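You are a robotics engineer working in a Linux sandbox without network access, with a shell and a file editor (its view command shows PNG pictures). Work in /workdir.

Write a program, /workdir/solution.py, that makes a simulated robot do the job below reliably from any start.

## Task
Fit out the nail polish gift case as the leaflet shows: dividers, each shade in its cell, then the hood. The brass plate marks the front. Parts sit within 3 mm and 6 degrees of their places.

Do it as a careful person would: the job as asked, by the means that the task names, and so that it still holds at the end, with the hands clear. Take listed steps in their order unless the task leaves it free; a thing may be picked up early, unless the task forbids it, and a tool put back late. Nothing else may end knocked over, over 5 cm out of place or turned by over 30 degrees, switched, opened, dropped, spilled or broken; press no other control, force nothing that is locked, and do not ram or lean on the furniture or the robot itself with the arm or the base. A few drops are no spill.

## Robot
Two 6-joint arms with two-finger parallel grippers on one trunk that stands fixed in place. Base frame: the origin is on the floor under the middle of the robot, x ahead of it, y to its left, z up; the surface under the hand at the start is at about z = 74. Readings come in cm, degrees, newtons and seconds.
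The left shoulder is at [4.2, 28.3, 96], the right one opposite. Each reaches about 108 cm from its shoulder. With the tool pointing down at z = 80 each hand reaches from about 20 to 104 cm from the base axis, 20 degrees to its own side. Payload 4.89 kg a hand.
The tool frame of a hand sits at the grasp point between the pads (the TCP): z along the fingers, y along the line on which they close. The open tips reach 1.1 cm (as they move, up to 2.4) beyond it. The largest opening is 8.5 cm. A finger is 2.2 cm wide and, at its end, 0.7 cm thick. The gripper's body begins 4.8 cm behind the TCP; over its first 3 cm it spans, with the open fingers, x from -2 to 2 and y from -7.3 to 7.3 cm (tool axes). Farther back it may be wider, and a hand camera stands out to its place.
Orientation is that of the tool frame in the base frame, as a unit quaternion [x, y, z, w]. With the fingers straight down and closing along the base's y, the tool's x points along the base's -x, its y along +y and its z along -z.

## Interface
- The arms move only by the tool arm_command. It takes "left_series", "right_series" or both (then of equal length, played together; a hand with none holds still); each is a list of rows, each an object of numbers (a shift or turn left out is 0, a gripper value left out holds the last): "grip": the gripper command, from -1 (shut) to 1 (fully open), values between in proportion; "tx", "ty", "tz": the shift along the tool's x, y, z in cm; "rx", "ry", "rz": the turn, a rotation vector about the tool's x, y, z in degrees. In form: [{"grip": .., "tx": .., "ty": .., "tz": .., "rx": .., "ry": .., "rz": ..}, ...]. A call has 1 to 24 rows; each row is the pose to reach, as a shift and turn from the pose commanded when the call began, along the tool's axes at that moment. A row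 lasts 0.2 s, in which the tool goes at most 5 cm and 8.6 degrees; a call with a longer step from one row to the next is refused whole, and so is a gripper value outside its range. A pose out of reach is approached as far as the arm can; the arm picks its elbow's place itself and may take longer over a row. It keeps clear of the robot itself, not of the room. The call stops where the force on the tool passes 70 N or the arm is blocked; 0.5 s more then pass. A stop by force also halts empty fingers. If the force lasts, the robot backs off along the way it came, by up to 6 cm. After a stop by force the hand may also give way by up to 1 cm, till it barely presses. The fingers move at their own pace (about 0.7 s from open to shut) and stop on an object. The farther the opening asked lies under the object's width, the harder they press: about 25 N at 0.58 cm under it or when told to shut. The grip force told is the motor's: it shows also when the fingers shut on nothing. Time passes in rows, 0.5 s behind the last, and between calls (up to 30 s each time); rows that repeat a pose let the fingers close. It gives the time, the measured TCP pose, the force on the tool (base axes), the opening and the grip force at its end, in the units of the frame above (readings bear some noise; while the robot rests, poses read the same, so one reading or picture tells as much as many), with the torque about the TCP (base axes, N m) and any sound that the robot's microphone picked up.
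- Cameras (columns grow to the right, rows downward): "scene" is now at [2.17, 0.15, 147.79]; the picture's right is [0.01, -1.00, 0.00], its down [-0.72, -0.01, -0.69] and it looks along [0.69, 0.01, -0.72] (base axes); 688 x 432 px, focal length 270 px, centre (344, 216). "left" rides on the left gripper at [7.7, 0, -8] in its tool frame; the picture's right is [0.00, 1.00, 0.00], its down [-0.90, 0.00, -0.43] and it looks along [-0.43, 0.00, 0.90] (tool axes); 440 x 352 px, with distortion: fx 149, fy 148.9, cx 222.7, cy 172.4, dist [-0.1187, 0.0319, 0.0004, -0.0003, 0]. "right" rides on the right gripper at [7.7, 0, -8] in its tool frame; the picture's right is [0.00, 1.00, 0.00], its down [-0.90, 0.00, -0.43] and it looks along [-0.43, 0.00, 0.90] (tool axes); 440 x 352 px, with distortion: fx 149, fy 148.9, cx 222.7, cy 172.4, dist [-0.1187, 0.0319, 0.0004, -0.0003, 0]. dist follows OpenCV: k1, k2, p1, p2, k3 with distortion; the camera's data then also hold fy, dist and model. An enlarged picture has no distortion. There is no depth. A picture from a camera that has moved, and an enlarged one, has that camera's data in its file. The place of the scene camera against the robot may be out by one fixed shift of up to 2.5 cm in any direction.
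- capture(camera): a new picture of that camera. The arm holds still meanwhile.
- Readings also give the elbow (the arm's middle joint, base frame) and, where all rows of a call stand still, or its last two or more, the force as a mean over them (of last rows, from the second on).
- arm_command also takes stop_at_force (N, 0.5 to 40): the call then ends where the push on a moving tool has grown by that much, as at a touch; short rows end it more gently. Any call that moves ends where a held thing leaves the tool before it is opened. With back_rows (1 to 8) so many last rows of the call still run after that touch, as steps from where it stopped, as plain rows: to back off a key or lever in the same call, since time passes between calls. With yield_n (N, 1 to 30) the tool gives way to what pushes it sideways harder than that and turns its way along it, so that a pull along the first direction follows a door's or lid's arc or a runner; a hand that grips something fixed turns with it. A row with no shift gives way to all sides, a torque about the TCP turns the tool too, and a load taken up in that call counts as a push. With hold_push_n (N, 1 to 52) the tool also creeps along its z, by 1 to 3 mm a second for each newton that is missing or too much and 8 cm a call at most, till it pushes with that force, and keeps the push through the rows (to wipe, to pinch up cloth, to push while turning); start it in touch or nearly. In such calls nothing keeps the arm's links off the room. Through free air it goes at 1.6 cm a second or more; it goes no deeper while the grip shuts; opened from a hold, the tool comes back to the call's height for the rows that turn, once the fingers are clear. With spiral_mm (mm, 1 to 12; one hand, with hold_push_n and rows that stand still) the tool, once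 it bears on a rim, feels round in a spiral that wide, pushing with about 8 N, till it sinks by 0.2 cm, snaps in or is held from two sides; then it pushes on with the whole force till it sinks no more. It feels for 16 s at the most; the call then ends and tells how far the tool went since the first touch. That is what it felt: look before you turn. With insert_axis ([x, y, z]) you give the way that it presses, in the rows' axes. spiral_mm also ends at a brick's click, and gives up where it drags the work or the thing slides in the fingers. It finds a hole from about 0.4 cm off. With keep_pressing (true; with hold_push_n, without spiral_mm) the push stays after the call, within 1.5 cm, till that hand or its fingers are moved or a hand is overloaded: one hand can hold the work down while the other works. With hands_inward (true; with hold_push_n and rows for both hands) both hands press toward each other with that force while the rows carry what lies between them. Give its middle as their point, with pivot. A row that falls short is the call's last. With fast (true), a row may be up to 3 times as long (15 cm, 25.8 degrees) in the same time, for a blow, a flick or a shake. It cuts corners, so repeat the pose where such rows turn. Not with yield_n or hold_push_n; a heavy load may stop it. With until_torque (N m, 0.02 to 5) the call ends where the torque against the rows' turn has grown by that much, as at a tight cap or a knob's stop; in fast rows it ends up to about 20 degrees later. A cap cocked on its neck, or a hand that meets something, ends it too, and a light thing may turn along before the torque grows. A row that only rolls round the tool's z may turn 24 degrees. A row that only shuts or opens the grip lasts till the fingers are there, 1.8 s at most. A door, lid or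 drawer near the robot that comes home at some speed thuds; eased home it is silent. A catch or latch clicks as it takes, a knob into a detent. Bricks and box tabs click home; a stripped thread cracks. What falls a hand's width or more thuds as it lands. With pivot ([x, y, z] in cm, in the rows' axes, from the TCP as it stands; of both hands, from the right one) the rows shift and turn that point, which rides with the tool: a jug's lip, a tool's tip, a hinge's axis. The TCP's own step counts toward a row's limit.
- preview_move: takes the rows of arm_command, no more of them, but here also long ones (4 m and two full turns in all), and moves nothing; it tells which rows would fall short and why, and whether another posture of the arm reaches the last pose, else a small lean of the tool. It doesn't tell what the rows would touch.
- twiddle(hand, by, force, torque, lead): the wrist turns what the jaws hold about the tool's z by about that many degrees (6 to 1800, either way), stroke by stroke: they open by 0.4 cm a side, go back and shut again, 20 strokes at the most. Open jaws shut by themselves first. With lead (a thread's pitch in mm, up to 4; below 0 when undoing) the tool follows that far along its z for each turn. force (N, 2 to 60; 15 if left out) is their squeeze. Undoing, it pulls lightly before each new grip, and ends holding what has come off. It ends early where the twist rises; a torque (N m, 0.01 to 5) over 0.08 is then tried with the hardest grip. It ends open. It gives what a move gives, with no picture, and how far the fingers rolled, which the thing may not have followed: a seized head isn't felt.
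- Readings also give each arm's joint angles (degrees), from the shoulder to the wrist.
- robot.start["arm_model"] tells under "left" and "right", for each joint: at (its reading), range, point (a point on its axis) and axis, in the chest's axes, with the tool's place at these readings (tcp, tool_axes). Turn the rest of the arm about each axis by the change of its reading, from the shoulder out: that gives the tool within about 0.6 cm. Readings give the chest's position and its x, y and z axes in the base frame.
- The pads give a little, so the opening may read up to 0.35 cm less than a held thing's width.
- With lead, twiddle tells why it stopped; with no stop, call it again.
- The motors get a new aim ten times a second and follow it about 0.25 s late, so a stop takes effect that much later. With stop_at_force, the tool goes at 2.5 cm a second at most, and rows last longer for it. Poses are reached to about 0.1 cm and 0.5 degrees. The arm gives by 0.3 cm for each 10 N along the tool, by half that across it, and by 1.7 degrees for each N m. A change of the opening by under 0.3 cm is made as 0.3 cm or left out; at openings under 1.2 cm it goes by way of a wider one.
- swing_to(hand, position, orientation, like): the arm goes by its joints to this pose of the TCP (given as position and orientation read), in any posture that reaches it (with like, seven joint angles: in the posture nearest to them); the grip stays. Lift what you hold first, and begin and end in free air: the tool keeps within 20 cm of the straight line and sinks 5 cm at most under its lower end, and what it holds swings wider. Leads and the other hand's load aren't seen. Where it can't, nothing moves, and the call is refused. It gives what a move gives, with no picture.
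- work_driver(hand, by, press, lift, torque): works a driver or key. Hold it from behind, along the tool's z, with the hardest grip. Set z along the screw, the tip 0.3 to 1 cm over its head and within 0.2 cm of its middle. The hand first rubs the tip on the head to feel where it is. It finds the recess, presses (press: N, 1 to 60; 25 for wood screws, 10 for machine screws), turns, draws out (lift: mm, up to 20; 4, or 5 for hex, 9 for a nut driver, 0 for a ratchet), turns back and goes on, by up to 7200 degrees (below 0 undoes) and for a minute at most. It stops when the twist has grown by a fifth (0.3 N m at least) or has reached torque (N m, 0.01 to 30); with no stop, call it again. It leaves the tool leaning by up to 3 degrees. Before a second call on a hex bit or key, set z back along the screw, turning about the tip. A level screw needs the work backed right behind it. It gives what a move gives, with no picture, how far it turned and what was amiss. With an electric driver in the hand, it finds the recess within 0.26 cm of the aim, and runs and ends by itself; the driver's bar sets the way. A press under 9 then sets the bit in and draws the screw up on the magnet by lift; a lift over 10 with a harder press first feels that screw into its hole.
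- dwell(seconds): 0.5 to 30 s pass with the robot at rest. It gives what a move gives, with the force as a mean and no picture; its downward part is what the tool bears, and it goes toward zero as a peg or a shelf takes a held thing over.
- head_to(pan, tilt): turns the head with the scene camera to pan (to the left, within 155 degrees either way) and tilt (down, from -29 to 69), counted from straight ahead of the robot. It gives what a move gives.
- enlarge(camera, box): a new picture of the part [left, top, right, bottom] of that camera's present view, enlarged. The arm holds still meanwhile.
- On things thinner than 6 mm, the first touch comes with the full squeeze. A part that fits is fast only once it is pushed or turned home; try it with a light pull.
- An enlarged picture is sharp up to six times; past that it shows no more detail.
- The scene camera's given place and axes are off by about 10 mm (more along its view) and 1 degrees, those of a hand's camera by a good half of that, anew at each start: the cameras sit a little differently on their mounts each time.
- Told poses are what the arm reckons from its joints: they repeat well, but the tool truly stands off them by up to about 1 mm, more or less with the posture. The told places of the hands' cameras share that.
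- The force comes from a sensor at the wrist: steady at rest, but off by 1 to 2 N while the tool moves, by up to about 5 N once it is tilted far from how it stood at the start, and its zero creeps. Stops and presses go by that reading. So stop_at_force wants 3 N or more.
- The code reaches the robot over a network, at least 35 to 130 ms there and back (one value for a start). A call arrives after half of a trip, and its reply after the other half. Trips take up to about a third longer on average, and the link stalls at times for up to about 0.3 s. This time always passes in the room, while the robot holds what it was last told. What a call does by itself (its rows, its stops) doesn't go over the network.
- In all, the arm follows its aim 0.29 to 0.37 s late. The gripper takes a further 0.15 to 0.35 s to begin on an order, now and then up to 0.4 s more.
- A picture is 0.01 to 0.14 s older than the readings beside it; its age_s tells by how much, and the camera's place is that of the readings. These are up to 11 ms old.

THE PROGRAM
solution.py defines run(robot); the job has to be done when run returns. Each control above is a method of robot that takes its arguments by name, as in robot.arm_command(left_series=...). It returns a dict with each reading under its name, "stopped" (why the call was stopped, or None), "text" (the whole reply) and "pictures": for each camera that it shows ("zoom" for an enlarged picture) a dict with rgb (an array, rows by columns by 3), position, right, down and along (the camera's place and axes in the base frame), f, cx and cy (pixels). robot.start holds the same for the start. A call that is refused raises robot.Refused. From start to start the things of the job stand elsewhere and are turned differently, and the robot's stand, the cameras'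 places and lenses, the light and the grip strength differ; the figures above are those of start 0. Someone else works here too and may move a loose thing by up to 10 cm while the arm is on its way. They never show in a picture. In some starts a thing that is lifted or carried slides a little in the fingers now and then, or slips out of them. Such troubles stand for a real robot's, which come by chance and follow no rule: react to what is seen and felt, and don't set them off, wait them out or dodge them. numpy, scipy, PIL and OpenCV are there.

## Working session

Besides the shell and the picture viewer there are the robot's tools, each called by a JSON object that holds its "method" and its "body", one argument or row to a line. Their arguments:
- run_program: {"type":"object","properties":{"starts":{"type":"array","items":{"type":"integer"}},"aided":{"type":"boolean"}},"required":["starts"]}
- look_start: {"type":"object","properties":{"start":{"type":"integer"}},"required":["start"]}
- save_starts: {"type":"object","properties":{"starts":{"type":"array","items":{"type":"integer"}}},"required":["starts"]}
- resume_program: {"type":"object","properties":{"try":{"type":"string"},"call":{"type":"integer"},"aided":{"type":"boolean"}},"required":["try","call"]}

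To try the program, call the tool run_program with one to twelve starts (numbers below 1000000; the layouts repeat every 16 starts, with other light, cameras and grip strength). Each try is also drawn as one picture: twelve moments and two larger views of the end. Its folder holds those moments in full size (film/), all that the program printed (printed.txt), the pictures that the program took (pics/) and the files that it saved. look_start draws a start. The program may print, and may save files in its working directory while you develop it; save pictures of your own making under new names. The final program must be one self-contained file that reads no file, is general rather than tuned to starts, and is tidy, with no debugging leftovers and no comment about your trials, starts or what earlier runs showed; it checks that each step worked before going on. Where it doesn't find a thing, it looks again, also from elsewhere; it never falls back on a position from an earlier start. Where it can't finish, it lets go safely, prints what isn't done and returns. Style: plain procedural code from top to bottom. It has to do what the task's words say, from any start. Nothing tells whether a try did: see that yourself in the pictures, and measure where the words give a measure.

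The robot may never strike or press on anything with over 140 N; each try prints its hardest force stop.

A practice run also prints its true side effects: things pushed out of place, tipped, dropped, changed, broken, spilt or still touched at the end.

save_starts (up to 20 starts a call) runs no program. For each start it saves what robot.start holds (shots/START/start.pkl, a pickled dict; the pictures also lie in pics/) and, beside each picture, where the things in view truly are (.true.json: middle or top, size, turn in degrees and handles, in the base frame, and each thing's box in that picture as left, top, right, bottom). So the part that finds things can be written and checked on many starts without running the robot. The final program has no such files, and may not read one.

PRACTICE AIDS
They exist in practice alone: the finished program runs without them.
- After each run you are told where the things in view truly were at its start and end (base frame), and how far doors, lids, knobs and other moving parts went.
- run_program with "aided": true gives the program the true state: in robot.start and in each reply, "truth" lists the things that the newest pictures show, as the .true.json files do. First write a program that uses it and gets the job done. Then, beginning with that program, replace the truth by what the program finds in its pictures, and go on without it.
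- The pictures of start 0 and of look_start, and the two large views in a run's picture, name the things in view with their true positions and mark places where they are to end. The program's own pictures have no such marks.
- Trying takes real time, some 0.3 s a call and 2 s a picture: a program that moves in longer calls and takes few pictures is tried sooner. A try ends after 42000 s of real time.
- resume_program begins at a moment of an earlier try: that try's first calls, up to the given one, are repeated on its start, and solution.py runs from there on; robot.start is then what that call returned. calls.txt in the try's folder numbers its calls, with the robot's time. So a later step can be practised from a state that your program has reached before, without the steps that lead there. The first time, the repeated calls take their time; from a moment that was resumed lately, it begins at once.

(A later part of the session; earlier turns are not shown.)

```bash
cd /workdir && cat dev/src/b_vision.py
```

```text
# ------------------------------------------------------------------ pictures

def eye(view):
    return view.told @ job.mount[view.camera]


def project(view, points, camera_pose=None):
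    """Pixel places and depths of points."""
    q = apply(inverse(eye(view) if camera_pose is None else camera_pose), points)
    depth = np.maximum(q[..., 2], 0.1)
    x, y = q[..., 0] / depth, q[..., 1] / depth
    k1, k2, p1, p2, k3 = view.dist
    r2 = x * x + y * y
    bend = 1 + r2 * (k1 + r2 * (k2 + r2 * k3))
    flat = np.stack([x * bend + 2 * p1 * x * y + p2 * (r2 + 2 * x * x),
                     y * bend + 2 * p2 * x * y + p1 * (r2 + 2 * y * y)], -1)
    return flat * view.focal + view.centre, depth


def on_plane(view, pixels, z):
    """The points at height z that these pixels show."""
    flat = (np.asarray(pixels, float) - view.centre) / view.focal
    flat = cv2.undistortPoints(flat.reshape(-1, 1, 2), np.eye(3), view.dist).reshape(-1, 2)
    camera = eye(view)
    rays = np.c_[flat, np.ones(len(flat))] @ camera[:3, :3].T
    return camera[:3, 3] + rays * ((z - camera[2, 3]) / np.minimum(rays[:, 2:], -1e-3))


def in_picture(view, pixels, margin=0):
    return np.all((pixels > margin) & (pixels < view.size - 1 - margin), axis=-1)


def sample(image, pixels):
    flat = np.clip(pixels, -9, 9999).reshape(-1, 2).astype(np.float32)
    padded = np.vstack([flat, np.zeros((-len(flat) % 1024, 2), np.float32)]).reshape(-1, 1024, 2)
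    values = cv2.remap(image, padded, None, cv2.INTER_LINEAR)
    return values.reshape(-1, *image.shape[2:])[:len(flat)].reshape(pixels.shape[:-1] + image.shape[2:])


def lens(picture, camera):
    axes = Rotation.from_matrix(np.c_[picture["right"], picture["down"], picture["along"]]).as_matrix()
    return SimpleNamespace(
        camera=camera, told=pose(picture["position"], axes), size=np.array(picture["rgb"].shape[1::-1]),
        focal=np.array([picture["f"], picture.get("fy", picture["f"])], float),
        centre=np.array([picture["cx"], picture["cy"]]) - 0.5, dist=np.array(picture.get("dist", np.zeros(5)), float))


def make_view(picture, camera):
    """A picture with its camera's data, its colours scaled so that the table is a grey of brightness 1."""
    view = lens(picture, camera)
    rgb = cv2.GaussianBlur(picture["rgb"].astype(np.float32), (0, 0), 0.7)
    pixels = grid(np.arange(4, view.size[0] - 2, 8), np.arange(4, view.size[1] - 2, 8), [0])[:, :2]
    spots, colours = on_plane(view, pixels, job.table), sample(rgb, pixels)
    plain = (np.ptp(colours, axis=1) < 0.24 * colours.max(1)) & (colours.max(1) > 75)
    tabletop = plain & (spots[:, 0] > 40) & (spots[:, 0] < 100) & (np.abs(spots[:, 1]) < 60)
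    chosen = tabletop if tabletop.sum() > 40 else plain
    view.rgb = rgb / (np.median(colours[chosen], axis=0) if chosen.any() else 150)
    view.hsv = cv2.cvtColor(view.rgb, cv2.COLOR_RGB2HSV)
    view.maps = {}
    view.tool = tool(camera) if camera in HANDS else None
    view.width = opening(camera) if camera in HANDS else None
    view.beside_fingers = np.ones(rgb.shape[:2], np.uint8)
    for box in hand_solids(view.width)[:6] if camera in HANDS else ():
        pixels = project(view, apply(view.tool, box[:3] + box[3:6] * grid((-1, 1), (-1, 1), (-1, 1))))[0]
        cv2.fillConvexPoly(view.beside_fingers, cv2.convexHull(pixels.astype(np.int32)), 0)
    return view


def wide_view(camera):
    return make_view(call("capture", camera=camera)["pictures"][camera], camera)


def close_view(camera, points, margin):
    """An enlarged picture of these points with a margin round them."""
    present = SimpleNamespace(**vars(job.lens[camera]))
    if camera in HANDS:
        present.told = tool(camera) @ CAMERA_PLACE
    pixels, depth = project(present, points)
    middle = (pixels.min(0) + pixels.max(0)) / 2
    half = np.maximum(np.ptp(pixels, axis=0) / 2 + margin * present.focal / depth.mean(), present.size / 12)
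    low = np.clip(middle - half, 0, present.size * 5 / 6)
    high = np.clip(middle + half, present.size / 6, present.size)
    reply = call("enlarge", camera=camera, box=[int(round(v)) for v in (*low, *high)])
    return make_view(reply["pictures"]["zoom"], camera)


def corners(thing, T=None):
    return apply(pose_of(thing) if T is None else T, np.vstack([piece for piece, _ in PIECES[thing.kind]]))


def likeness(view, paint):
    """For each pixel, from 0 to 1, how well it matches a paint."""
    if paint not in view.maps:
        hue, spread, s0, s1, v0, v1 = PAINTS[paint]
        h, s, v = np.moveaxis(view.hsv, -1, 0)
        margins = [(spread - np.abs(wrap(h - hue))) / 6, (s - s0) / 0.1, (s1 - s) / 0.1, (v - v0) / 0.14, (v1 - v) / 0.14]
        match = np.prod([np.clip(0.5 + m, 0, 1) for m in margins], axis=0)
        view.maps[paint] = (match * view.beside_fingers if paint == "black" else match).astype(np.float32)
    return view.maps[paint]


def hidden(view, points, thing):
    """Which points the hand or another thing hides from this camera."""
    camera = eye(view)[:3, 3]
    rays = points[:, None] + unit(camera - points)[:, None] * np.arange(0.35, 11, 0.4)[:, None]
    blockers = obstacles(skip=(thing, job.hood, job.leaflet, job.rack))
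    covered = np.zeros(len(points), bool)
    if view.tool is not None:
        load = held_by(view.camera)
        if load and load is not thing and load is not job.hood:
            blockers.append((view.tool @ inverse(load.grip), SOLIDS[load.kind]))
        near = camera + unit(points - camera)[:, None] * np.arange(4, 15, 0.5)[:, None]
        ahead = np.arange(4, 15, 0.5) < np.linalg.norm(points - camera, axis=1)[:, None]
        covered |= ((gap(near, view.tool, hand_solids(view.width)[:-1]) < 0.08) & ahead).any(1)
    low, high = rays.min((0, 1)) - 12, rays.max((0, 1)) + 12
    for place, solids in blockers:
        if np.all((place[:3, 3] > low) & (place[:3, 3] < high)):
            covered |= (gap(rays, place, solids) < 0.1).any(1)
    return covered


# ------------------------------------------------------------------ finding things

# How things may rest: the spacing of the spots and the yaws to try, and the thing's pose on such a spot.
# Yaw None faces the camera.
STANCES = {
    "case": (1.0, range(0, 90, 8), pose()), "divider": (0.25, range(0, 180, 4), pose()),
    "bottle": (0.4, (None,), pose()), "hood": (0.4, (None,), pose()), "leaflet": (1.0, range(-24, 25, 4), pose()),
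    "fallen bottle": (0.4, range(0, 360, 12), pose((-1.87, 0, 1.5), turn([0, 90, 0]) @ turn([0, 0, 180]))),
    "fallen divider": (0.35, range(0, 180, 5), pose((0, -1.5, 0.2), turn([-90, 0, 0]))),
}

# The height of a fallen part's middle, its roll and its pitch: first flat on the table, then propped up.
RESTS = {"bottle": [(1.5, 0, 0), (1.92, 45, 0), (2.1, 0, 10), (2.6, 0, 20), (3.1, 0, 30), (3.0, 45, 20)],
         "divider": [(0.2, 0, 0), (0.5, 10, 0), (0.5, -10, 0), (1.25, 20, 0), (1.25, -20, 0), (1.0, 0, 0), (1.5, 0, 0)]}


def scan(view, stance, paint, spots, yaw):
    """How much the picture looks as if a thing of this paint rested on each spot."""
    toward = eye(view)[:3, 3] - spots
    a = np.arctan2(-toward[:, :1], toward[:, 1:2]) if yaw is None else np.full((1, 1), np.radians(yaw))
    score = np.ones(len(spots))
    for points, own_paint, weight in PROBES[stance]:
        x, y, z = points.T
        offsets = np.stack([np.cos(a) * x - np.sin(a) * y, np.sin(a) * x + np.cos(a) * y, 0 * a + z], -1)
        match = sample(likeness(view, own_paint or paint), project(view, spots[:, None] + offsets)[0]).mean(1)
        score *= 1 - abs(weight) * (1 - match if weight > 0 else match)
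    return score


def best_spot(view, thing, stance, spots):
    """The best score and pose of a thing among the spots that are in the picture."""
    _, yaws, rest = STANCES[stance]
    middles = spots + PROBES[stance][0][0][:, 2].mean() * UP
    pixels = project(view, middles)[0]
    keep = in_picture(view, pixels)
    if len(yaws) > 20:
        keep &= sample(likeness(view, thing.paint), pixels) > 0.2
    if thing.kind == "divider" and keep.any():
        keep[keep] = ~hidden(view, middles[keep], thing)
    spots = spots[keep]
    if not len(spots):
        return 0.0, None
    table = np.array([scan(view, stance, thing.paint, spots, yaw) for yaw in yaws])
    scores = table.max(0)
    i = scores.argmax()
    top = (scores >= 0.95 * scores[i]) & (np.linalg.norm(spots - spots[i], axis=1) < 1.6)
    return scores[i], upright(*spots[top].mean(0), yaws[table[:, i].argmax()] or 0.0) @ rest


def inner_edges(kind, camera):
    """Edges within a thing's outline: their ends, a step toward the side that shows the paint, and the paint."""
    if kind == "bottle":
        disc = circle(CAP_DISC, 7.46, 12) if camera[2] > 9 else []
        return [(a, b, -0.2 * a * [1, 1, 0], "disc") for a, b in zip(disc, np.roll(disc, 1, 0))]
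    edges = []
    for quarter in range(4):
        side = upright(0, 0, 0, 90 * quarter)
        outward = side[:3, 0]
        if kind == "case" and np.linalg.norm(camera) < 50:
            for y in (-CELL, 0, CELL):
                edges.append((*apply(side, [[5.3, y - 1.3, 3.15], [5.3, y + 1.3, 3.15]]), 0.2 * outward, "brink"))
                edges.append((*apply(side, [[5.58, y - 1.3, 3.17], [5.58, y + 1.3, 3.17]]), 0.2 * outward, "seam"))
            if 0 < unit(camera - 6.46 * outward) @ outward < 0.1:
                edges.append((*apply(side, [[6.46, -6.2, 2.2], [6.46, 6.2, 2.2]]), -0.2 * outward, "own"))
        if kind == "hood" and camera @ outward < 4.5:
            edges.append((*apply(side, [[6.16, -6, 6.3], [6.16, 6, 6.3]]), -0.2 * UP, "glass"))
            edges.append((*apply(side, [[6.16, -6, 0], [6.16, 6, 0]]), 0.2 * UP, "glass"))
    return edges


def mirrors(camera, a, b):
    """Whether an edge bounds a wall of the case that is seen at so flat an angle that it mirrors the table."""
    walls = [axis for axis in (0, 1) if a[axis] == b[axis] and min(a[2], b[2]) < 2]
    return any(0 < unit(camera - (a + b) / 2)[axis] * np.sign(a[axis]) < 0.07 for axis in walls)


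def outline(view, thing, T):
    """Points along the thing's visible edges: their places in its frame, outward normals and paints."""
    pieces, camera = PIECES[thing.kind], apply(inverse(T), eye(view)[:3, 3])
    shapes = [project(view, apply(T, vertices))[0].astype(np.float32) for vertices, _ in pieces]
    hulls = [cv2.convexHull(shape, returnPoints=False)[:, 0] for shape in shapes]
    edges = [(v[i], v[j], 0.1 * (v.mean(0) - (v[i] + v[j]) / 2), paint or thing.paint, k)
             for k, (v, paint) in enumerate(pieces) for i, j in zip(hulls[k], np.roll(hulls[k], -1))
             if not (thing.kind == "case" and mirrors(camera, v[i], v[j]))]
    edges += [(*edge, -1) for edge in inner_edges(thing.kind, camera)]
    first, last, inward, paints, piece = map(np.array, zip(*edges))
    along = project(view, apply(T, last))[0] - project(view, apply(T, first))[0]
    length = np.minimum(np.linalg.norm(along, axis=1), 1500) + 1e-6
    if thing.kind in ("divider", "face"):
        # Only a lying divider's ends show how it is rolled, so they count for more.
        length *= np.where(fallen(T) & (np.abs(last - first)[:, 0] < 1), 4, 1.33)
    marks = np.arange(1.5, length.sum(), 4.0)
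    which = np.searchsorted(np.cumsum(length), marks)
    points = last[which] + ((np.cumsum(length)[which] - marks) / length[which])[:, None] * (first - last)[which]
    pixels = project(view, apply(T, points))[0]
    normals = unit(along[which] @ [[0, -1], [1, 0]])
    normals *= np.sign(np.sum(normals * (pixels - project(view, apply(T, points + inward[which]))[0]), axis=1))[:, None]
    keep = in_picture(view, pixels, 5)
    for k, (_, paint) in enumerate(pieces):
        if paint != "glass":
            covered = [cv2.pointPolygonTest(shapes[k][hulls[k]], tuple(pixel), True) > -0.5 for pixel in pixels]
            keep &= ~np.array(covered, bool) | (piece[which] == k) | ((piece[which] < 0) & (thing.kind != "hood"))
    if keep.any():
        keep[keep] = ~hidden(view, apply(T, points[keep]), thing)
    return points[keep], normals[keep], paints[which][keep]


def crisp(view, thing, T, points):
    """Which outline points are sharp; a dark bottle's wall, seen at a flat angle, fades into the table."""
    slant = unit(apply(inverse(T), eye(view)[:3, 3]) - points)[:, :2] * np.sign(points[:, :2])
    fading = ((np.abs(points[:, :2]) > 1.2) & (slant > 0) & (slant < 0.5)).any(1)
    return ~fading | (thing.paint not in RIMS)


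def edge_scores(view, thing, paint, lines, rgb):
    """Along lines across an edge: how sharply the picture changes, and how well that suits the edge's paint."""
    light = rgb.mean(2)
    strength = np.linalg.norm(rgb[:, 7:-5] - rgb[:, 5:-7], axis=2)
    if paint == "glass":
        strength = np.maximum(light[:, 7:-5] - light[:, 5:-7], 0)
        return strength, 3 * np.minimum(strength, np.clip(light[:, 10:-2] - light[:, 2:-10], 0, 0.06))
    match = sample(likeness(view, paint if paint in PAINTS else thing.paint), lines)
    inside, outside = np.maximum(match[:, :-12], match[:, 3:-9]), match[:, 12:]
    if paint == "seam":
        strength = np.maximum(np.minimum(light[:, 2:-10], light[:, 10:-2]) - light[:, 6:-6], 0)
        return strength, 1.5 * strength * inside
    if paint == "brink":
        outside = outside * np.clip(4 * light[:, 12:] / (light[:, :-12] + 0.01) - 2.8, 0, 1)
    if paint == "disc":
        inside = outside = np.clip(4 * rgb[:, 10:-2].max(2) / (rgb[:, 2:-10].max(2) + 0.01) - 2, 0, 1)
        inside = 1 - inside
    return strength, strength * (0.1 + inside) * (1.1 - outside)


def edge_marks(view, thing, T, window):
    """Look across the expected outline, up to `window` cm each way, for the edges in the picture."""
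    points, normals, paints = outline(view, thing, T)
    if len(points) < 12:
        return None
    pixels, depth = project(view, apply(T, points))
    reach = np.ceil(max((window + RIMS.get(thing.paint, 0.0)) * view.focal[0] / depth.mean(), 2.0))
    steps = np.arange(-reach - 3, reach + 3.1, 0.5)
    lines = pixels[:, None] + steps[:, None] * normals[:, None]
    tangents = (normals @ [[0, 1], [-1, 0]])[:, None]
    rgb = np.mean([sample(view.rgb, lines + side * tangents) for side in (-2, 0, 2)], axis=0)
    strength, score = np.zeros((2, len(points), len(steps) - 12), np.float32)
    for paint in set(paints):
        rows = paints == paint
        strength[rows], score[rows] = edge_scores(view, thing, paint, lines[rows], rgb[rows])
    rows, last = np.arange(len(points)), score.shape[1] - 2
    k = np.clip((score * (1 - 0.5 * (steps[6:-6] / reach) ** 2)).argmax(1), 1, last)
    for _ in range(3):
        k = np.clip(k + (strength[rows, k + 1] > strength[rows, k]) - (strength[rows, k - 1] > strength[rows, k]), 1, last)
    before, peak, after = strength[rows, k - 1], strength[rows, k], strength[rows, k + 1]
    k = k + np.clip(0.5 * (before - after) / np.minimum(before - 2 * peak + after, -1e-9), -1, 1)
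    scale = depth / view.focal[0]
    shift = k / 2 - reach + np.array([RIMS.get(paint, 0.0) for paint in paints]) / scale
    found = score.max(1) > 0.018
    if found.sum() < 10:
        return None
    return SimpleNamespace(view=view, points=points[found], normals=normals[found], expected=len(points),
                           pixels=(pixels + shift[:, None] * normals)[found], scale=scale[found],
                           votes=np.clip((score[found] - 0.015) / 0.07, 0, 1), column=k[found],
                           crisp=crisp(view, thing, T, points[found]))


def misfit(marks, T, mount=None):
    """How far, in cm, the thing's outline at pose T lies from each edge mark."""
    camera = None if mount is None else marks.view.told @ mount
    return np.sum((project(marks.view, apply(T, marks.points), camera)[0] - marks.pixels) * marks.normals, 1) * marks.scale


def support(marks, T, mount=None):
    """The share of the outline that has an edge right on it."""
    return np.sum(np.abs(misfit(marks, T, mount)) < np.maximum(0.04, 0.8 * marks.scale)) / marks.expected


def slopes(errors, x):
    r = errors(x)
    return r, np.stack([(errors(x + 1e-3 * e) - r) / 1e-3 for e in np.eye(len(x))], 1)


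def solve(errors, x, spread, tolerance, trust):
    """Robust least squares; x is drawn toward zero as a guess with this spread."""
    for _ in range(4):
        r, J = slopes(errors, x)
        weight = trust / len(r) / (1 + (r / tolerance) ** 2) ** 1.5
        x = x - np.linalg.solve(J.T @ (weight[:, None] * J) + np.diag(1 / spread ** 2), J.T @ (weight * r) + x / spread ** 2)
    return x


def vote(marks, errors, x, spread, window):
    """Among many changes of x, ever closer round the best ones, the one that lays the outline on most edges."""
    r, J = slopes(errors, x)
    scatter = np.minimum(spread, 0.5 * window / (np.percentile(np.abs(J), 90, axis=0) + 1e-6))
    chance = np.random.default_rng(0)
    best = np.zeros((1, 6))
    for level in (1.0, 0.4, 0.2, 0.1, 0.05):
        trials = np.vstack([best, chance.choice(best, 700) + chance.normal(size=(700, 6)) * scatter * level])
        pooled = cv2.dilate(marks.votes, np.ones((1, 2 * int(0.5 * level * window / marks.scale.mean()) + 1), np.uint8))
        columns = np.clip(marks.column + 2 * (r + trials @ J.T) / marks.scale + 0.5, 0, pooled.shape[1] - 1).astype(int)
        total = pooled[np.arange(len(r)), columns].mean(1) - 0.004 * np.sum(((x + trials) / spread) ** 2, axis=1)
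        best = trials[np.argsort(-total)[:40]]
    return x + best[0]


def nudged(T, frame, x):
    """T after a shift and a turn given in another frame."""
    return frame @ pose(x[:3], turn(x[3:6])) @ inverse(frame) @ T


STANDING = np.array([2, 2, 0.03, 0.05, 0.05, 20])
LEANING = np.array([2, 2, 0.05, 2, 1.5, 20])
KNOB = SimpleNamespace(name="hood", kind="knob", paint="brass")


def shows_paint(view, thing, T):
    """Whether a divider's paint shows along its top; by its outline alone it is just like a rib of the rack."""
    points = apply(T, grid(np.linspace(-5, 5, 11), [0], [1.5 if fallen(T) else 2.95]))
    pixels = project(view, points)[0]
    pixels = pixels[in_picture(view, pixels) & ~hidden(view, points, thing)]
    return not len(pixels) or sample(likeness(view, thing.paint), pixels).mean() > 0.25


def refine(view, thing, T, window, spread=STANDING, frame=None):
    """Fit the thing's outline to the picture, beginning near T; gives the outline's support and the pose."""
    frame = pose(T[:3, 3]) if frame is None else frame
    x, spread = np.zeros(6), np.asarray(spread, float)
    for width in (window, 0.45 * window, 0.11, 0.08):
        marks = edge_marks(view, thing, nudged(T, frame, x), width)
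        if marks is None:
            return 0.0, T

        def errors(x):
            return misfit(marks, nudged(T, frame, x))

        if width > 0.11:
            x = vote(marks, errors, x, spread, width)
        else:
            x = solve(lambda x: errors(x) * marks.crisp, x, spread, 0.3 * width, 6e4)
    T = nudged(T, frame, x)
    return support(marks, T) * (thing.kind != "divider" or shows_paint(view, thing, T)), T


def best_fit(fits):
    return max(fits, key=lambda fit: fit[0])


def refine_any_yaw(view, thing, T, window, spread=STANDING):
    """As refine, for a square thing whose yaw is not known."""
    if thing.kind == "hood":
        T = refine(view, KNOB, T, window, spread * [1, 1, 1, 1, 1, 1e-3])[1]
        return best_fit(refine(view, thing, T @ upright(0, 0, 0, yaw), 0.7, np.minimum(spread, [0.1, 0.1, 9, 9, 9, 20]),
                               pose(T[:3, 3])) for yaw in range(0, 90, 9))
    return best_fit(refine(view, thing, T @ upright(0, 0, 0, yaw), window, spread) for yaw in (0, 30, 60))
```

```bash
cd /workdir && cat dev/src/c_motion.py dev/src/d_survey.py
```

```text
# ------------------------------------------------------------------ moving

SAFE_HEIGHT, SLIDE = 9.8, 1.8


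def command(hand, rows, **options):
    return call("arm_command", **{hand + "_series": rows}, **options)["stopped"]


def follow(hand, poses, **options):
    """Send a hand through these poses; gives the reason if it was stopped."""
    origin = tool(hand)
    for first in range(0, len(poses), 21):
        rows = []
        for T in poses[first:first + 21]:
            step = inverse(origin) @ T
            rows.append(dict(zip(("tx", "ty", "tz", "rx", "ry", "rz"), map(float, np.r_[step[:3, 3], rotvec(step[:3, :3])]))))
        stopped = command(hand, rows, **options)
        if stopped:
            return stopped
        origin = T
    return None


def unwound_yaw(hand, T):
    """The tool's yaw, counted so that turning from one such yaw to another stays in the wrist's range."""
    _, heading, roll, _ = arm_shape(hand, T)
    return heading + roll + wrap(yaw_of(T) - heading - roll)


def between(hand, A, B, shares):
    yaw_a, yaw_b = unwound_yaw(hand, A), unwound_yaw(hand, B)
    lean = turn(-yaw_a * UP) @ A[:3, :3]
    change = rotvec(lean.T @ turn(-yaw_b * UP) @ B[:3, :3])
    return [pose(A[:3, 3] + s * (B[:3, 3] - A[:3, 3]), turn((yaw_a + s * (yaw_b - yaw_a)) * UP) @ lean @ turn(s * change))
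            for s in shares]


def paced(hand, path, stride):
    """Rows along a path of poses that start and end gently and keep within a row's limits."""
    effort = [max(distance_between(A, B) / stride,
                  (abs(unwound_yaw(hand, B) - unwound_yaw(hand, A)) if angle_between(A, B) > 90 else angle_between(A, B)) / 7.5,
                  1e-3) for A, B in zip(path, path[1:])]
    total = np.r_[0, np.cumsum(effort)]
    count = int(total[-1] + 2.5) if total[-1] > 0.5 else 1
    speed = np.minimum(np.minimum(np.arange(1, count + 1), np.arange(count, 0, -1)) / 2.5, 1)
    rows = []
    for mark in np.cumsum(speed) / speed.sum() * total[-1]:
        i = min(np.searchsorted(total, mark, side="right") - 1, len(effort) - 1)
        rows += between(hand, path[i], path[i + 1], [(mark - total[i]) / effort[i]])
    return rows


def move(hand, *path, stride=3.5):
    """Go straight through these poses, in free air."""
    stopped = follow(hand, paced(hand, [tool(hand), *path], stride))
    if stopped:
        raise Setback(f"the {hand} hand was stopped: {stopped}")


def feel(hand, T, force, stride):
    """Go slowly to T; tells whether a touch, or the loss of the load, stopped the hand on its way."""
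    start = tool(hand)
    count = int(max(distance_between(start, T) / stride, angle_between(start, T) / 4)) + 1
    return bool(follow(hand, between(hand, start, T, np.arange(1, count + 1) / count) + [T], stop_at_force=force))


def lower(hand, T, stride=0.5):
    """Go down to T where nothing should be in the way, and draw back if something is."""
    start = tool(hand)
    if feel(hand, T, 6, stride):
        move(hand, start, stride=1.5)
        raise Setback("the hand met something on its way down")


def settle(hand, T, foot, play):
    """Repeat small moves until the load's foot, given in the tool frame, lies as it would with the tool at T."""
    goal = T @ foot
    for _ in range(10):
        now = tool(hand)
        off = inverse(goal) @ now @ foot
        if angle_between(now, T) > 0.5 or abs(yaw_of(off)) > play[2]:
            follow(hand, [nudged(T, goal, [0, 0, 0, 0, 0, 2.0]), T, T])
        elif np.any(np.abs(off[:2, 3]) > play[:2]):
            there = pose(goal[:3, 3] - (now @ foot)[:3, 3]) @ now
            follow(hand, [nudged(there, goal, [0.25, 0.25, 0.1, 0, 0, 0]), there, there])
        else:
            return


def set_opening(hand, width):
    if abs(opening(hand) - width) > 0.25:
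        command(hand, [{"grip": float(np.clip(2 * width / OPEN_WIDTH - 1, -1, 1))}])


def headroom(hand, T):
    """How far the hand at pose T, with its load, is above the height at which it clears all parts."""
    lowest = apply(T, hand_skin(opening(hand))[0])[:, 2].min()
    load = held_by(hand)
    if load:
        lowest = min(lowest, corners(load, T @ inverse(load.grip))[:, 2].min() - SLIDE)
    hood = None if job.hood.hand else pose_of(job.hood)
    return lowest - SAFE_HEIGHT - (job.table if hood is None else max(job.table, hood[2, 3]))


def aloft(hand, T):
    """The nearest pose to T that is above all parts, within reach and clear of the leaflet."""
    T = raised(T, max(0.0, -headroom(hand, T)))
    leaflet = obstacles(skip=[thing for thing in job.things.values() if thing is not job.leaflet])
    for _ in range(40):
        span, heading, _, _ = arm_shape(hand, T)
        if span < LONGEST_SPAN + 0.1 and clearance(hand, T, opening(hand), leaflet) > 0:
            break
        T = pose(turn(heading * UP) @ [-0.7, 0, 0]) @ T
    return T


def travel(hand, T):
    """Carry the hand over everything to the pose above T; the other hand makes way first."""
    if not job.parked[other(hand)]:
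        park(other(hand))
    job.parked[hand] = False
    cross(hand, T)


def cross(hand, T):
    here = tool(hand)
    clear = raised(here, np.clip(-headroom(hand, here), 0, 3))
    start, end = aloft(hand, clear), aloft(hand, T)
    turning = abs(unwound_yaw(hand, end) - unwound_yaw(hand, start))
    count = int(max(distance_between(start, end) / 5, turning / 15, angle_between(start, end) / 15)) + 1
    move(hand, clear, start, *[aloft(hand, P) for P in between(hand, start, end, np.arange(1, count + 1) / count)])


def park(hand):
    """Take the hand out to its own side, clear of the work and of the head camera's view."""
    side = -1 if hand == "right" else 1
    cross(hand, pose((42, 54 * side, job.table + 26), pointing_down(40 * side)))
    job.parked[hand] = True


def viewpoints(hand, target, distances):
    """Reachable poses above the parts from which the hand's camera sees the target clear of the fingers."""
    leaflet = [(job.leaflet.T @ LEAFLET_LEAN, SOLIDS["leaflet"])]
    poses = []
    for yaw in range(-180, 180, 20):
        for tilt in (-25, 0, 20, 40):
            R = pointing_down(yaw, tilt)
            for along, aside in ((22, 0), (5, 0), (15, 22), (15, -22)):
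                ray = R @ unit(np.array([-np.tan(np.radians(along)), np.tan(np.radians(aside)), 1]))
                for distance in distances:
                    T = pose(target - distance * ray - R @ CAMERA_PLACE[:3, 3], R)
                    if (ray[2] < -0.55 and reachable(hand, T) and headroom(hand, T) > 0
                            and clearance(hand, T, opening(hand), leaflet) > 0.5):
                        poses.append(T)
    return poses


# ------------------------------------------------------------------ looking over the table

TABLE_MIDDLE, TABLE_REACH = np.array([79.0, -6.0]), np.array([40, 66])
ANY_POSE = np.array([2, 2, 1, 1.5, 1.5, 20])

# The share of its outline that has to lie on edges in a picture for a thing to count as seen.
ENOUGH = {"case": 0.55, "divider": 0.5, "bottle": 0.44, "hood": 0.38}


def open_spots(thing, centre, reach, step):
    """The spots round a place on which a thing could rest: not taken by another, nor seen to be empty."""
    xs, ys = (np.arange(-r, r + step / 2, step) for r in np.broadcast_to(reach, 2))
    spots = grid(centre[0] + xs, centre[1] + ys, [job.table])
    if thing.kind == "divider":
        racked = True if job.rack.T is None else gap(spots + 0.3 * UP, job.rack.T, SOLIDS["rack"]) < 0
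        spots[:, 2] += RACK_FLOOR * racked
    seated = [part for part in job.things.values() if part.seat is not None]
    for T, solids in obstacles(skip=[thing, *seated] + [job.rack] * (thing is not job.case)):
        spots = spots[gap(spots + 0.5 * UP, T, solids) > (1.5 if thing.kind == "divider" else 0.5)]
    for T in thing.not_at:
        spots = spots[np.linalg.norm(spots[:, :2] - T[:2, 3], axis=1) > 2]
    return spots


def search(views, thing, centre=TABLE_MIDDLE, reach=TABLE_REACH, least=0.3):
    """Likely poses of a thing round a place, one for each way it may rest, the likeliest first."""
    found = []
    for stance in [thing.kind] + ["fallen " + thing.kind] * thing.astray:
        if stance in STANCES:
            spots = open_spots(thing, centre, reach, STANCES[stance][0])
            found.append(best_fit(best_spot(view, thing, stance, spots) for view in views))
    return [T for score, T in sorted(found, key=lambda fit: -fit[0]) if score > least]


def head_views():
    for hand in HANDS:
        if not job.parked[hand]:
            park(hand)
    return [close_view("scene", grid([42, 114], [y - 30, y + 30], [job.table, job.table + 8]), 0) for y in (-40, -8, 24)]


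def hover_over(hand, place):
    """Bring the hand high over a place, its camera on the robot's side."""
    R = pointing_down(bearing(place - job.shoulder[hand]))
    travel(hand, pose(place + R @ [6, 0, -24], R))


def lookouts():
    """Sets of pictures of the table: first from the head, then from the hands, here and there over it."""
    yield head_views()
    for hand, side in (("right", -1), ("left", 1)):
        for x, y in ((62, 38), (84, 32), (86, 8), (62, 10)):
            hover_over(hand, np.array([x, side * y, job.table]))
            yield [wide_view(hand)]


def alike(thing, T):
    """Of the poses in which a standing thing looks as it does at T, the nearest to its last one."""
    if thing.T is None or fallen(T):
        return T
    period = 180 if thing.kind == "divider" else 90
    return T @ upright(0, 0, 0, period * round(wrap(yaw_of(thing.T) - yaw_of(T)) / period))


def locate(thing):
    """Look for a thing all over the table."""
    for views in lookouts():
        for T in search(views, thing):
            thing.T = alike(thing, T)
            return
    thing.not_at = []
    raise Setback(f"the {thing.name} is not in sight")


def find_leaflet():
    view = close_view("scene", grid([96, 122], [-36, 32], [job.table, job.table + 28]), 0)
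    score, T = best_spot(view, job.leaflet, "leaflet", grid(np.arange(85, 120), np.arange(-35, 25), [job.table]))
    if score < 0.3:
        raise Setback("the leaflet is not in sight")
    job.leaflet.T = refine(view, job.leaflet, T, 1.5, [2, 2, 1.5, 1, 1, 10])[1]


def survey(views):
    """Find the parts in the head camera's pictures, and the rack that holds the dividers."""
    for thing in job.parts:
        thing.T = None
    for thing in sorted(job.parts, key=lambda part: part.paint in ("white", "rose", "cream")):
        thing.T = next(iter(search(views, thing)), None)
    racked = [thing.T for thing in job.parts if thing.kind == "divider" and thing.T is not None]
    if racked:
        job.rack.T = upright(*np.mean([T[:2, 3] for T in racked], axis=0), job.table, yaw_of(racked[0]))


def align_rack(divider):
    """Correct the rack's place by a divider that has been measured in one of its slots."""
    if job.rack.T is not None:
        T = min((divider.T @ upright(0, y, -RACK_FLOOR) for y in RACK_SLOTS), key=lambda T: distance_between(T, job.rack.T))
        if distance_between(T, job.rack.T) < 1.2 and abs(wrap(yaw_of(T) - yaw_of(job.rack.T), 180)) < 7:
            job.rack.T = T


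def look_round():
    """Note which of the standing loose parts have shifted."""
    views = head_views()
    for part in job.parts:
        if part.seat is None and part.T is not None and not part.astray:
            for T in search(views, part, part.T[:2, 3], 12, 0.5):
                if distance_between(T, part.T) > 0.8:
                    part.T = alike(part, T)


def rests_there(thing, T, flat):
    """Whether a fallen divider could lie at T: not sunk in the rack's board and, unless flat, borne by the rack."""
    if thing.kind != "divider" or job.rack.T is None:
        return True
    points = apply(T, grid(np.linspace(-5.5, 5.5, 9), [0], np.linspace(0, 3, 7)))
    return gap(points, job.rack.T, SOLIDS["rack"][:1]).min() > -0.15 - 0.1 * (not flat) and (
        flat or gap(points, job.rack.T, SOLIDS["rack"]).min() < 0.3)


def fit_fallen(view, thing, T):
    """Fit the outline of a thing that lies about at T, in each way that it may rest; flat is the likeliest."""
    rest, middle = STANCES["fallen " + thing.kind][2][:3, :3], middle_of(thing)
    pixel = project(view, apply(T, middle))[0]
    # A divider's thin sides may lie in shadow, and then only its upper face shows.
    shapes = [thing] + [SimpleNamespace(name=thing.name, kind="face", paint=thing.paint)] * (thing.kind == "divider")
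    fits = []
    for shape, (height, roll, pitch) in product(shapes, RESTS[thing.kind]):
        flat = height == RESTS[thing.kind][0][0]
        frame = upright(*on_plane(view, [pixel], job.table + height)[0], bearing(long_axis(thing, T)))
        start = frame @ pose(R=turn([0, -pitch, 0]) @ turn([roll, 0, 0]) @ rest) @ pose(-middle)
        share, seen = refine(view, shape, start, 1.0, STANDING if flat else LEANING, frame)
        fits.append((share - 0.06 * (not flat) - 0.35 * (not rests_there(thing, seen, flat)), seen))
    return best_fit(fits)


def fit_anew(view, thing, T, spread):
    """Fit a thing's outline where a search has shown it roughly."""
    if fallen(T):
        return fit_fallen(view, thing, T)
    if thing.kind in ("bottle", "hood"):
        return refine_any_yaw(view, thing, T, 0.7, spread)
    return refine(view, thing, T, 0.5 if thing.kind == "divider" else 1.0, spread)


def by_its_slots(view, thing, T):
    """A fallen divider's pose, turned so that its slots are at its top if it is pink, at its foot if cream."""
    def colours(xs, zs):
        points = apply(T, grid(xs, [0.2 * np.sign(T[2, 1])], zs))
        return sample(view.rgb, project(view, points)[0]), ~hidden(view, points, thing)

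    def contrast(zs):
        rgb, visible = colours(np.add.outer([-GROOVE, GROOVE], [-0.2, -0.1, 0, 0.1, 0.2]).ravel(), zs)
        plain = np.median(colours([-3, -1, 1, 3], zs)[0], axis=0)
        return np.sum(np.linalg.norm(rgb - plain, axis=1) * visible)

    slots_on_top = contrast([2, 2.3, 2.6]) > contrast([0.4, 0.7, 1])
    return T if slots_on_top == (thing.paint == "rose") else T @ pose((0, 0, 3), turn([0, 180, 0]))


def sight(hand, thing, spread=STANDING):
    """Measure a loose thing with a hand's camera, looking round if it has moved; gives the picture or None."""
    guesses = [thing.T]
    for attempt in range(2):
        if attempt:
            thing.astray = True
            guesses = search([wide_view(hand)], thing, thing.T[:2, 3], 15, 0.2)
        for guess in guesses:
            view = close_view(hand, corners(thing, guess), 2.0 + 2.0 * thing.astray)
            share, T = fit_fallen(view, thing, guess) if fallen(guess) else refine(view, thing, guess, 0.5, spread)
            if share < ENOUGH[thing.kind] + 0.3 * thing.astray + 0.2:
                near = search([view], thing, corners(thing, guess).mean(0), 2.4 + 2.0 * thing.astray, 0.15) or [guess]
                share, T = best_fit([(share, T)] + [fit_anew(view, thing, rough, spread) for rough in near])
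            if thing.kind == "divider" and not fallen(T):
                # Its long edges fit anywhere along it, so its ends are sought from several places.
                share, T = best_fit(refine(view, thing, T @ upright(x, 0, 0), 0.5, spread) for x in (0, -0.8, 0.8, -1.6, 1.6))
            if share > ENOUGH[thing.kind] - 0.12 * fallen(T):
                thing.T = by_its_slots(view, thing, T) if thing.kind == "divider" and fallen(T) else alike(thing, T)
                thing.astray = fallen(T)
                return view
    return None


# ------------------------------------------------------------------ the cameras and the case's front

def facing(camera_place, wall):
    """The sine of the angle at which a camera sees a wall of the case."""
    return -unit(apply(inverse(wall), camera_place) - [0, -6.46, 1.1])[..., 1]


def walls():
    return [job.case.T @ upright(0, 0, 0, 90 * quarter) for quarter in range(4)]


def varied_viewpoints(hand):
    """Poses that show the case from each side that can be reached, and at several leans."""
    poses = viewpoints(hand, job.case.T[:3, 3] + 2 * UP, (22, 27))
    if not poses:
        raise Setback(f"the {hand} hand cannot get a view of the case")
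    cameras = np.array([T @ CAMERA_PLACE for T in poses])
    chosen = {int(np.minimum(facing(cameras[:, :3, 3], wall), 0.62).argmax()) for wall in walls()}
    while len(chosen) < min(7, len(poses)):
        apart = [min(angle_between(camera, cameras[i]) + 2 * distance_between(camera, cameras[i]) for i in chosen)
                 for camera in cameras]
        chosen.add(int(np.argmax(apart)))
    return sorted((poses[i] for i in chosen), key=lambda T: unwound_yaw(hand, T))


def adjust_mount(camera, sightings, mount_spread, case_spread):
    """Correct a camera's place, and the case's, so that all sightings agree; gives the support of each."""
    case, first = job.case, upright(*job.case.T[:2, 3], job.table, yaw_of(job.case.T))
    marks = [edge_marks(view, case, T, 0.1) for view, T in sightings]
    if not all(marks):
        raise Setback("the case's outline is too faint")
    x = np.zeros(12)
    for tolerance in (1.0, 0.3, 0.1, 0.03, 0.02):
        if tolerance == 0.02:
            marks = [edge_marks(view, case, case.T, 0.1) or old for (view, _), old in zip(sightings, marks)]

        def errors(x):
            T, mount = first @ pose(x[:3], turn(x[3:6])), pose(x[6:9], turn(x[9:]))
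            return np.concatenate([misfit(m, T, mount) for m in marks])

        x = solve(errors, x, np.r_[case_spread, mount_spread], tolerance, 6e4 * len(marks))
        case.T, job.mount[camera] = first @ pose(x[:3], turn(x[3:6])), pose(x[6:9], turn(x[9:]))
    return [support(m, case.T) for m in marks]


def study_case(hand):
    """Look at the case from all round to learn how the hand's camera sits; gives the pictures."""
    hover_over(hand, job.case.T[:3, 3])
    if not sight(hand, job.case, ANY_POSE):
        job.case.not_at.append(job.case.T)
        raise Setback("the case is not where it seemed to be")
    sightings = []
    for T in varied_viewpoints(hand):
        travel(hand, T)
        view = sight(hand, job.case, ANY_POSE)
        if view:
            sightings.append((view, job.case.T))
            job.case.T = upright(*job.case.T[:2, 3], job.table, yaw_of(job.case.T))
    if len(sightings) < 3:
        raise Setback("the case was seen from too few sides")
    shares = adjust_mount(hand, sightings, [0.6] * 6, [3, 3, 0.3, 0.1, 0.1, 10])
    if np.sort(shares)[1] < 0.45 or min(shares) < 0.1:
        job.mount[hand] = np.eye(4)
        raise Setback("the views of the case do not agree")
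    job.heights[hand] = job.case.T[2, 3]
    job.table = np.mean(list(job.heights.values()))
    return [view for view, _ in sightings]


def align_head_camera(views):
    """Correct the head camera's place so that it shows the case where the hands saw it."""
    share, T, view = best_fit([(0.0, None, None)] + [
        (*refine(view, job.case, alike(job.case, T), 1.0, ANY_POSE), view)
        for view in views for T in search([view], job.case, job.case.T[:2, 3], 6)])
    if share < ENOUGH["case"] - 0.2:
        raise Setback("the head camera does not show the case where the hands saw it")
    adjust_mount("scene", [(view, T)], [1.3, 1.3, 1.8, 1, 1, 1], [1e-3] * 6)


def turn_to_front(views):
    """Turn the case's frame so that its front is the wall with the brass plate."""
    def yellowness(view, wall, xs):
        points = apply(wall, grid(xs, [-6.5], [0.85, 1.1, 1.35]))
        pixels = project(view, points)[0]
        red, green, blue = sample(view.rgb, pixels)[in_picture(view, pixels) & ~hidden(view, points, job.case)].T
        return np.median((green - blue) / np.maximum(red - blue, 0.03)) if len(red) > 11 else np.nan

    evidence = []
    for wall in walls():
        seen = [yellowness(view, wall, np.linspace(-1.9, 1.9, 10)) - yellowness(view, wall, [-5, -4.4, -3.8, -3.2, 3.2, 3.8, 4.4, 5])
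                for view in views if facing(eye(view)[:3, 3], wall) > 0.3]
        evidence.append(np.nanmedian(seen) if np.isfinite(seen).any() else 0.15)
    second, best = np.sort(evidence)[-2:]
    if best < 0.15 or best - second < 0.06:
        raise Setback("the brass plate is not in sight")
    job.case.T = walls()[int(np.argmax(evidence))]


def get_bearings():
    """Find the case and its front, learn how the cameras sit, and find the parts."""
    for thing in job.parts + [job.rack]:
        thing.T = None
    for hand in HANDS:
        park(hand)
    find_leaflet()
    locate(job.case)
    close_ups = study_case("right") + study_case("left")
    views = head_views()
    align_head_camera(views)
    find_leaflet()
    survey(views)
    turn_to_front(close_ups + views)
```

```bash
cd /workdir && cat dev/src/e_plan.py
```

```text
# ------------------------------------------------------------------ choosing a grip

# For each kind of part:
#   width, wide, ajar: the opening when it is held, before it is taken, and to let it go
#   xs, z, yaws, tilt: where the pads may sit on it, how the tool may be turned, and its best lean
#   turns: the turns that leave it the same
#   lift, hover, rim: heights above its seat: clear of its neighbours, for lining up, and where it enters
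#   play: how far it may be off when it enters (x, y, yaw); slack: how far it may have slid in the fingers
HOLDS = {
    "divider": SimpleNamespace(width=0.4, wide=2.0, ajar=1.3, xs=(0, -0.3, 0.3, -3.7, 3.7), z=2.3, yaws=(0, 180), tilt=10,
                               turns=(0, 180), lift=4.4, hover=4.4, rim=2.6, play=np.array([0.08, 0.04, 0.35]), slack=1.0),
    "bottle": SimpleNamespace(width=1.5, wide=3.2, ajar=2.3, xs=(0,), z=6.0, yaws=range(0, 360, 15), tilt=0,
                              turns=(0, 90, 180, 270), lift=7.0, hover=5.3, rim=2.6, play=np.array([0.11, 0.11, 1.2]), slack=2.25),
    "hood": SimpleNamespace(width=2.2, wide=3.9, ajar=3.2, xs=(0,), z=8.25, yaws=range(0, 360, 15), tilt=0,
                            turns=(0, 90, 180, 270), lift=7.0, hover=2.6, rim=1.0, play=np.array([0.08, 0.08, 0.4]), slack=0.3),
}
PAD, PASSING_WIDTH, RUN_UP = 1.1, 3.6, 0.7


def grips(thing):
    """Ways to hold a standing thing: the tool's pose in its frame, and how awkward each is."""
    hold = HOLDS[thing.kind]
    for tilt in (0, 10, -12, 22, -24, 34, 45):
        z = hold.z + PAD * (np.cos(np.radians(tilt)) + abs(np.sin(np.radians(tilt))) - 1)
        for yaw in hold.yaws:
            for x in hold.xs:
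                yield (backed(pose((x, 0, z), pointing_down(yaw, tilt)), fingertip(hold.width) - PAD),
                       abs(tilt - hold.tilt) / (12 if tilt > hold.tilt else 6) + abs(x))


def side_grips(thing, source):
    """Ways to take a fallen thing from above: the tool's pose, how awkward it is, and the width between the pads."""
    along = long_axis(thing, source)
    across = unit(np.cross(along, UP))
    body = apply(source, PIECES[thing.kind][0][0])
    width, length = np.ptp(body @ across), np.ptp(corners(thing, source) @ along)
    if thing.kind == "divider":
        # The camera is on the side of its longer part, where the fingers do not hide it.
        ways = [(side * shift, side * along, 0, width, (4.3 - shift) / 3) for side in (1, -1) for shift in (4.3, 2.7, 0)]
    else:
        # A bottle is taken across its body, or else by its two ends.
        ways = [(shift, side * heading, tilt, span, abs(tilt) / 15 + span - width)
                for shift, heading, span in ((-1.9, along, width), (0, across, length))
                for side in (1, -1) for tilt in (0, 20, -20, 35, -35, 50, -50)]
    for shift, heading, tilt, span, awkward in ways:
        pads = apply(source, middle_of(thing)) + shift * along
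        floor = max(job.table, pads[2] - np.ptp(body[:, 2]) / 2)
        reach = (pads[2] - floor - 0.2 - PAD * abs(np.sin(np.radians(tilt)))) / np.cos(np.radians(tilt))
        yield backed(pose(pads, pointing_down(bearing(heading), tilt)), fingertip(span) - reach), awkward, span


def strain(hand, thing, T):
    """How near its limits the arm is when it lifts or lowers a thing at tool pose T; None beyond them."""
    poses = T, raised(T, HOLDS[thing.kind].lift)
    if not all(reachable(hand, P) for P in poses):
        return None
    return max(0.0, arm_shape(hand, poses[1])[0] - 77.5) / 3


def roomy(hand, T, widths, others):
    """Whether the hand has room at this pose, and just above it, with these openings."""
    return all(clearance(hand, P, width, others) > 0 for P in (T, raised(T, 1.5)) for width in widths)


def handiness(hand, thing, take):
    """The cost of taking a thing with this hand at this pose; None if it is out of reach."""
    effort = strain(hand, thing, take)
    if effort is None:
        return None
    failures = sum(plan.hand == hand and angle_between(plan.take, take) < 25 for plan in thing.failed)
    return effort + angle_between(tool(hand), take) / 120 + 0.6 * job.parked[hand] + failures


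def takeable(thing, options):
    """Those of the plans that leave the hand room to take the thing, the best first."""
    others = obstacles(skip=[thing])
    for plan in sorted(options, key=lambda option: option.cost):
        if (roomy(plan.hand, plan.take, (plan.wide, plan.width), others)
                and clearance(plan.hand, backed(plan.take, 3), plan.wide, others) > 0):
            yield plan


def choose_grip(thing, source, goal):
    """The best hand and grip for taking a standing thing from one pose to another; None if there is none."""
    hold = HOLDS[thing.kind]
    options = []
    for hand in HANDS:
        for grip, awkward in grips(thing):
            take = source @ grip
            start = handiness(hand, thing, take)
            for quarter in () if start is None else hold.turns:
                put = goal @ upright(0, 0, 0, quarter) @ grip
                end = strain(hand, thing, put)
                if end is not None:
                    cost = awkward + start + end + abs(unwound_yaw(hand, put) - unwound_yaw(hand, take)) / 200
                    options.append(SimpleNamespace(cost=cost, hand=hand, grip=grip, take=take, put=put,
                                                   width=hold.width, wide=hold.wide, stroke=None))
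    others = obstacles(skip=[thing])
    return next((plan for plan in takeable(thing, options) if roomy(plan.hand, plan.put, (hold.ajar, hold.width), others)), None)


def meeting(giver, thing, grip, wide):
    """Where a thing that is held from the side can pass to the other hand: its pose there and the new grip."""
    taker, hold = other(giver), HOLDS[thing.kind]
    level = [(new, cost) for new, cost in grips(thing) if new[2, 2] < -0.999 and (
        thing.kind == "divider" or abs(new[:3, 1] @ grip[:3, 1]) > 0.99)]
    for new, _ in sorted(level, key=lambda option: option[1]):
        # Both hands point down and toward each other, each from its own side.
        down, ahead = unit(grip[:3, 2] + new[:3, 2]), unit(grip[:3, 2] - new[:3, 2])
        for yaw in (0, 25, -25, 50, -50):
            R = turn((yaw + (90 if giver == "right" else -90)) * UP) @ np.array([ahead, np.cross(ahead, down), -down])
            T = pose(np.array([58, 0, job.table + 22]) - R @ middle_of(thing), R)
            giving = [(T @ grip, hand_solids(wide))]
            if (all(reachable(hand, backed(T @ g, back)) for hand, g in ((giver, grip), (taker, new)) for back in (0, 8))
                    and all(clearance(taker, backed(T @ new, back), PASSING_WIDTH, giving) > 0.1 for back in (0, 2, 4))):
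                return T, new
    return None


def choose_side_grip(thing, source):
    """The best hand and grip for lifting a fallen thing, if possible so that it can be passed on; or None."""
    options = []
    for hand in HANDS:
        for take, awkward, width in side_grips(thing, source):
            start = handiness(hand, thing, take)
            if start is not None:
                options.append(SimpleNamespace(cost=awkward + start, hand=hand, grip=inverse(source) @ take, take=take,
                                               width=width, wide=min(width + 1.4, OPEN_WIDTH), stroke=None))
    plans = list(takeable(thing, options))
    return next((plan for plan in plans if meeting(plan.hand, thing, plan.grip, plan.wide)), plans[0] if plans else None)


def on_rack(thing):
    return thing.kind == "divider" and apply(thing.T, middle_of(thing))[2] > job.table + 0.8


def slides(thing):
    """Shifts after which a fallen thing can be gripped, and the cost of each; on the rack it keeps to its length."""
    spacing, longest = (180, 4) if on_rack(thing) else (45, 12)
    others = obstacles(skip=[thing])
    cloud = apply(thing.T, np.vstack([box[:3] + box[3:6] * grid(*[np.linspace(-1, 1, int(2 * half) + 2) for half in box[3:6]])
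                                      for box in SOLIDS[thing.kind]]))
    for way in range(0, 360, spacing):
        fits = False
        for length in range(1, longest + 1):
            shift = turn((bearing(long_axis(thing, thing.T)) + way) * UP) @ [length, 0, 0]
            if any(gap(cloud + shift, T, solids).min() < min(0.5, gap(cloud, T, solids).min() - 0.25) for T, solids in others):
                break
            # A place is safe if the one before it on the way would have done, too.
            safe, fits = fits, choose_side_grip(thing, pose(shift) @ thing.T)
            if fits:
                yield shift, length / 2 + 3 * (not safe)
            if fits and safe:
                break


def touches(thing, ahead):
    """Poses of shut fingertips that can move a fallen thing this way, their costs, and whether they press on its top."""
    body = apply(thing.T, PIECES[thing.kind][0][0])
    centre, yaws = body.mean(0), bearing(ahead) + np.arange(0, 360, 45)
    top = (*centre[:2], body[:, 2].max() + 0.1)
    behind = centre + (((corners(thing) - centre) @ ahead).min() - PAD - RUN_UP) * ahead
    if thing.kind == "bottle":
        for yaw, tilt in product(yaws, (0, 20, 35)):
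            yield pose((*behind[:2], job.table + 1), pointing_down(yaw, tilt)), tilt / 10, False
            yield pose(top, pointing_down(yaw, tilt)) @ pose((PAD * (tilt > 0), 0, 0)), 3 + tilt / 5, True
    elif not on_rack(thing):
        for yaw in yaws:
            yield pose(top, pointing_down(yaw)), 0, True
    else:
        for z, height in product(np.linspace(-1.2, 1.2, 13), (0.2, 0.8, 1.5)):
            end = behind + z * thing.T[:3, 2]
            if end[2] + 0.1 > job.table + height:
                yield pose((*end[:2], job.table + height), pointing_down(bearing(-ahead))), 2 * height + abs(z), False


def choose_slide(thing):
    """How shut fingers can slide a fallen thing till it can be gripped; None if they cannot."""
    others, loose, options = obstacles(skip=[thing]), obstacles(skip=[thing, job.rack]), []
    for shift, effort in slides(thing):
        for (tip, awkward, press), hand in product(touches(thing, unit(shift)), HANDS):
            take, stroke = backed(tip, fingertip(0)), shift + (not press) * RUN_UP * unit(shift)
            start = handiness(hand, thing, take)
            if start is not None and reachable(hand, pose(stroke) @ take):
                room = min(clearance(hand, pose(stroke + 0.3 * UP) @ take, 0, others), 0.3)
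                options.append(SimpleNamespace(cost=effort + awkward + start - 10 * room, hand=hand, take=take,
                                               width=0, wide=0, shift=shift, stroke=stroke, press=press))
    for plan in takeable(thing, options):
        way_in = [backed(plan.take, back) for back in (0.2, 1.5, 3)]
        path = [pose(share * plan.stroke) @ plan.take for share in np.linspace(0, 1, 15)]
        if (all(clearance(plan.hand, T, 0, [(thing.T, SOLIDS[thing.kind])]) > 0 for T in way_in)
                and all(clearance(plan.hand, T, 0, others) > 0 for T in path)
                and all(clearance(plan.hand, raised(T, 0.3), 0, loose) > 0.25 for T in path)):
            return plan
    return None


def choose_turn(thing, goal, stance=np.eye(4)):
    """The goal, turned in the way that suits the hand which holds the thing; None if it cannot get there."""
    hand, hold, others = thing.hand, HOLDS[thing.kind], obstacles()
    widths = np.array([hold.ajar, hold.width]) + thing.lying * (opening(hand) - hold.width)
    options = []
    for quarter in hold.turns:
        turned = goal @ upright(0, 0, 0, quarter) @ stance
        put = turned @ thing.grip
        end = strain(hand, thing, put)
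        if end is not None and roomy(hand, raised(put, thing.lying), widths, others):
            options.append((end + abs(unwound_yaw(hand, put) - unwound_yaw(hand, tool(hand))) / 200, turned))
    return min(options, key=lambda option: option[0])[1] if options else None


def free_spots(thing):
    """Bare places on the table where a thing could be put, the handiest first."""
    spots = grid(np.arange(50, 90, 3), np.arange(-56, 42, 3), [job.table])
    room = np.min([gap(spots + UP, T, solids) for T, solids in obstacles(skip=[thing])], axis=0)
    size = max(np.linalg.norm(SOLIDS[thing.kind][0, 3:5]), 5.0 * thing.lying)
    spots = spots[(room > size + 3.5) & (gap(spots + UP, job.case.T, SOLIDS["case"]) > size + 6)]
    for T in job.blocked:
        spots = spots[np.linalg.norm(spots - T[:3, 3], axis=1) > 6]
    return [upright(*spot) for spot in spots[np.argsort(np.linalg.norm(spots[:, :2] - [64, -4], axis=1))]]


def plan_pick(thing):
    """A hand and grip that take the thing to its seat, or else to a place from which the next grip can; or None."""
    goal = job.case.T @ thing.home
    if fallen(thing.T):
        plan = choose_side_grip(thing, thing.T) or choose_slide(thing)
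    else:
        plan = choose_grip(thing, thing.T, goal)
        for spot in [] if plan else free_spots(thing)[:8]:
            plan = plan or choose_grip(thing, spot, goal) and choose_grip(thing, thing.T, spot)
    return plan or None
```

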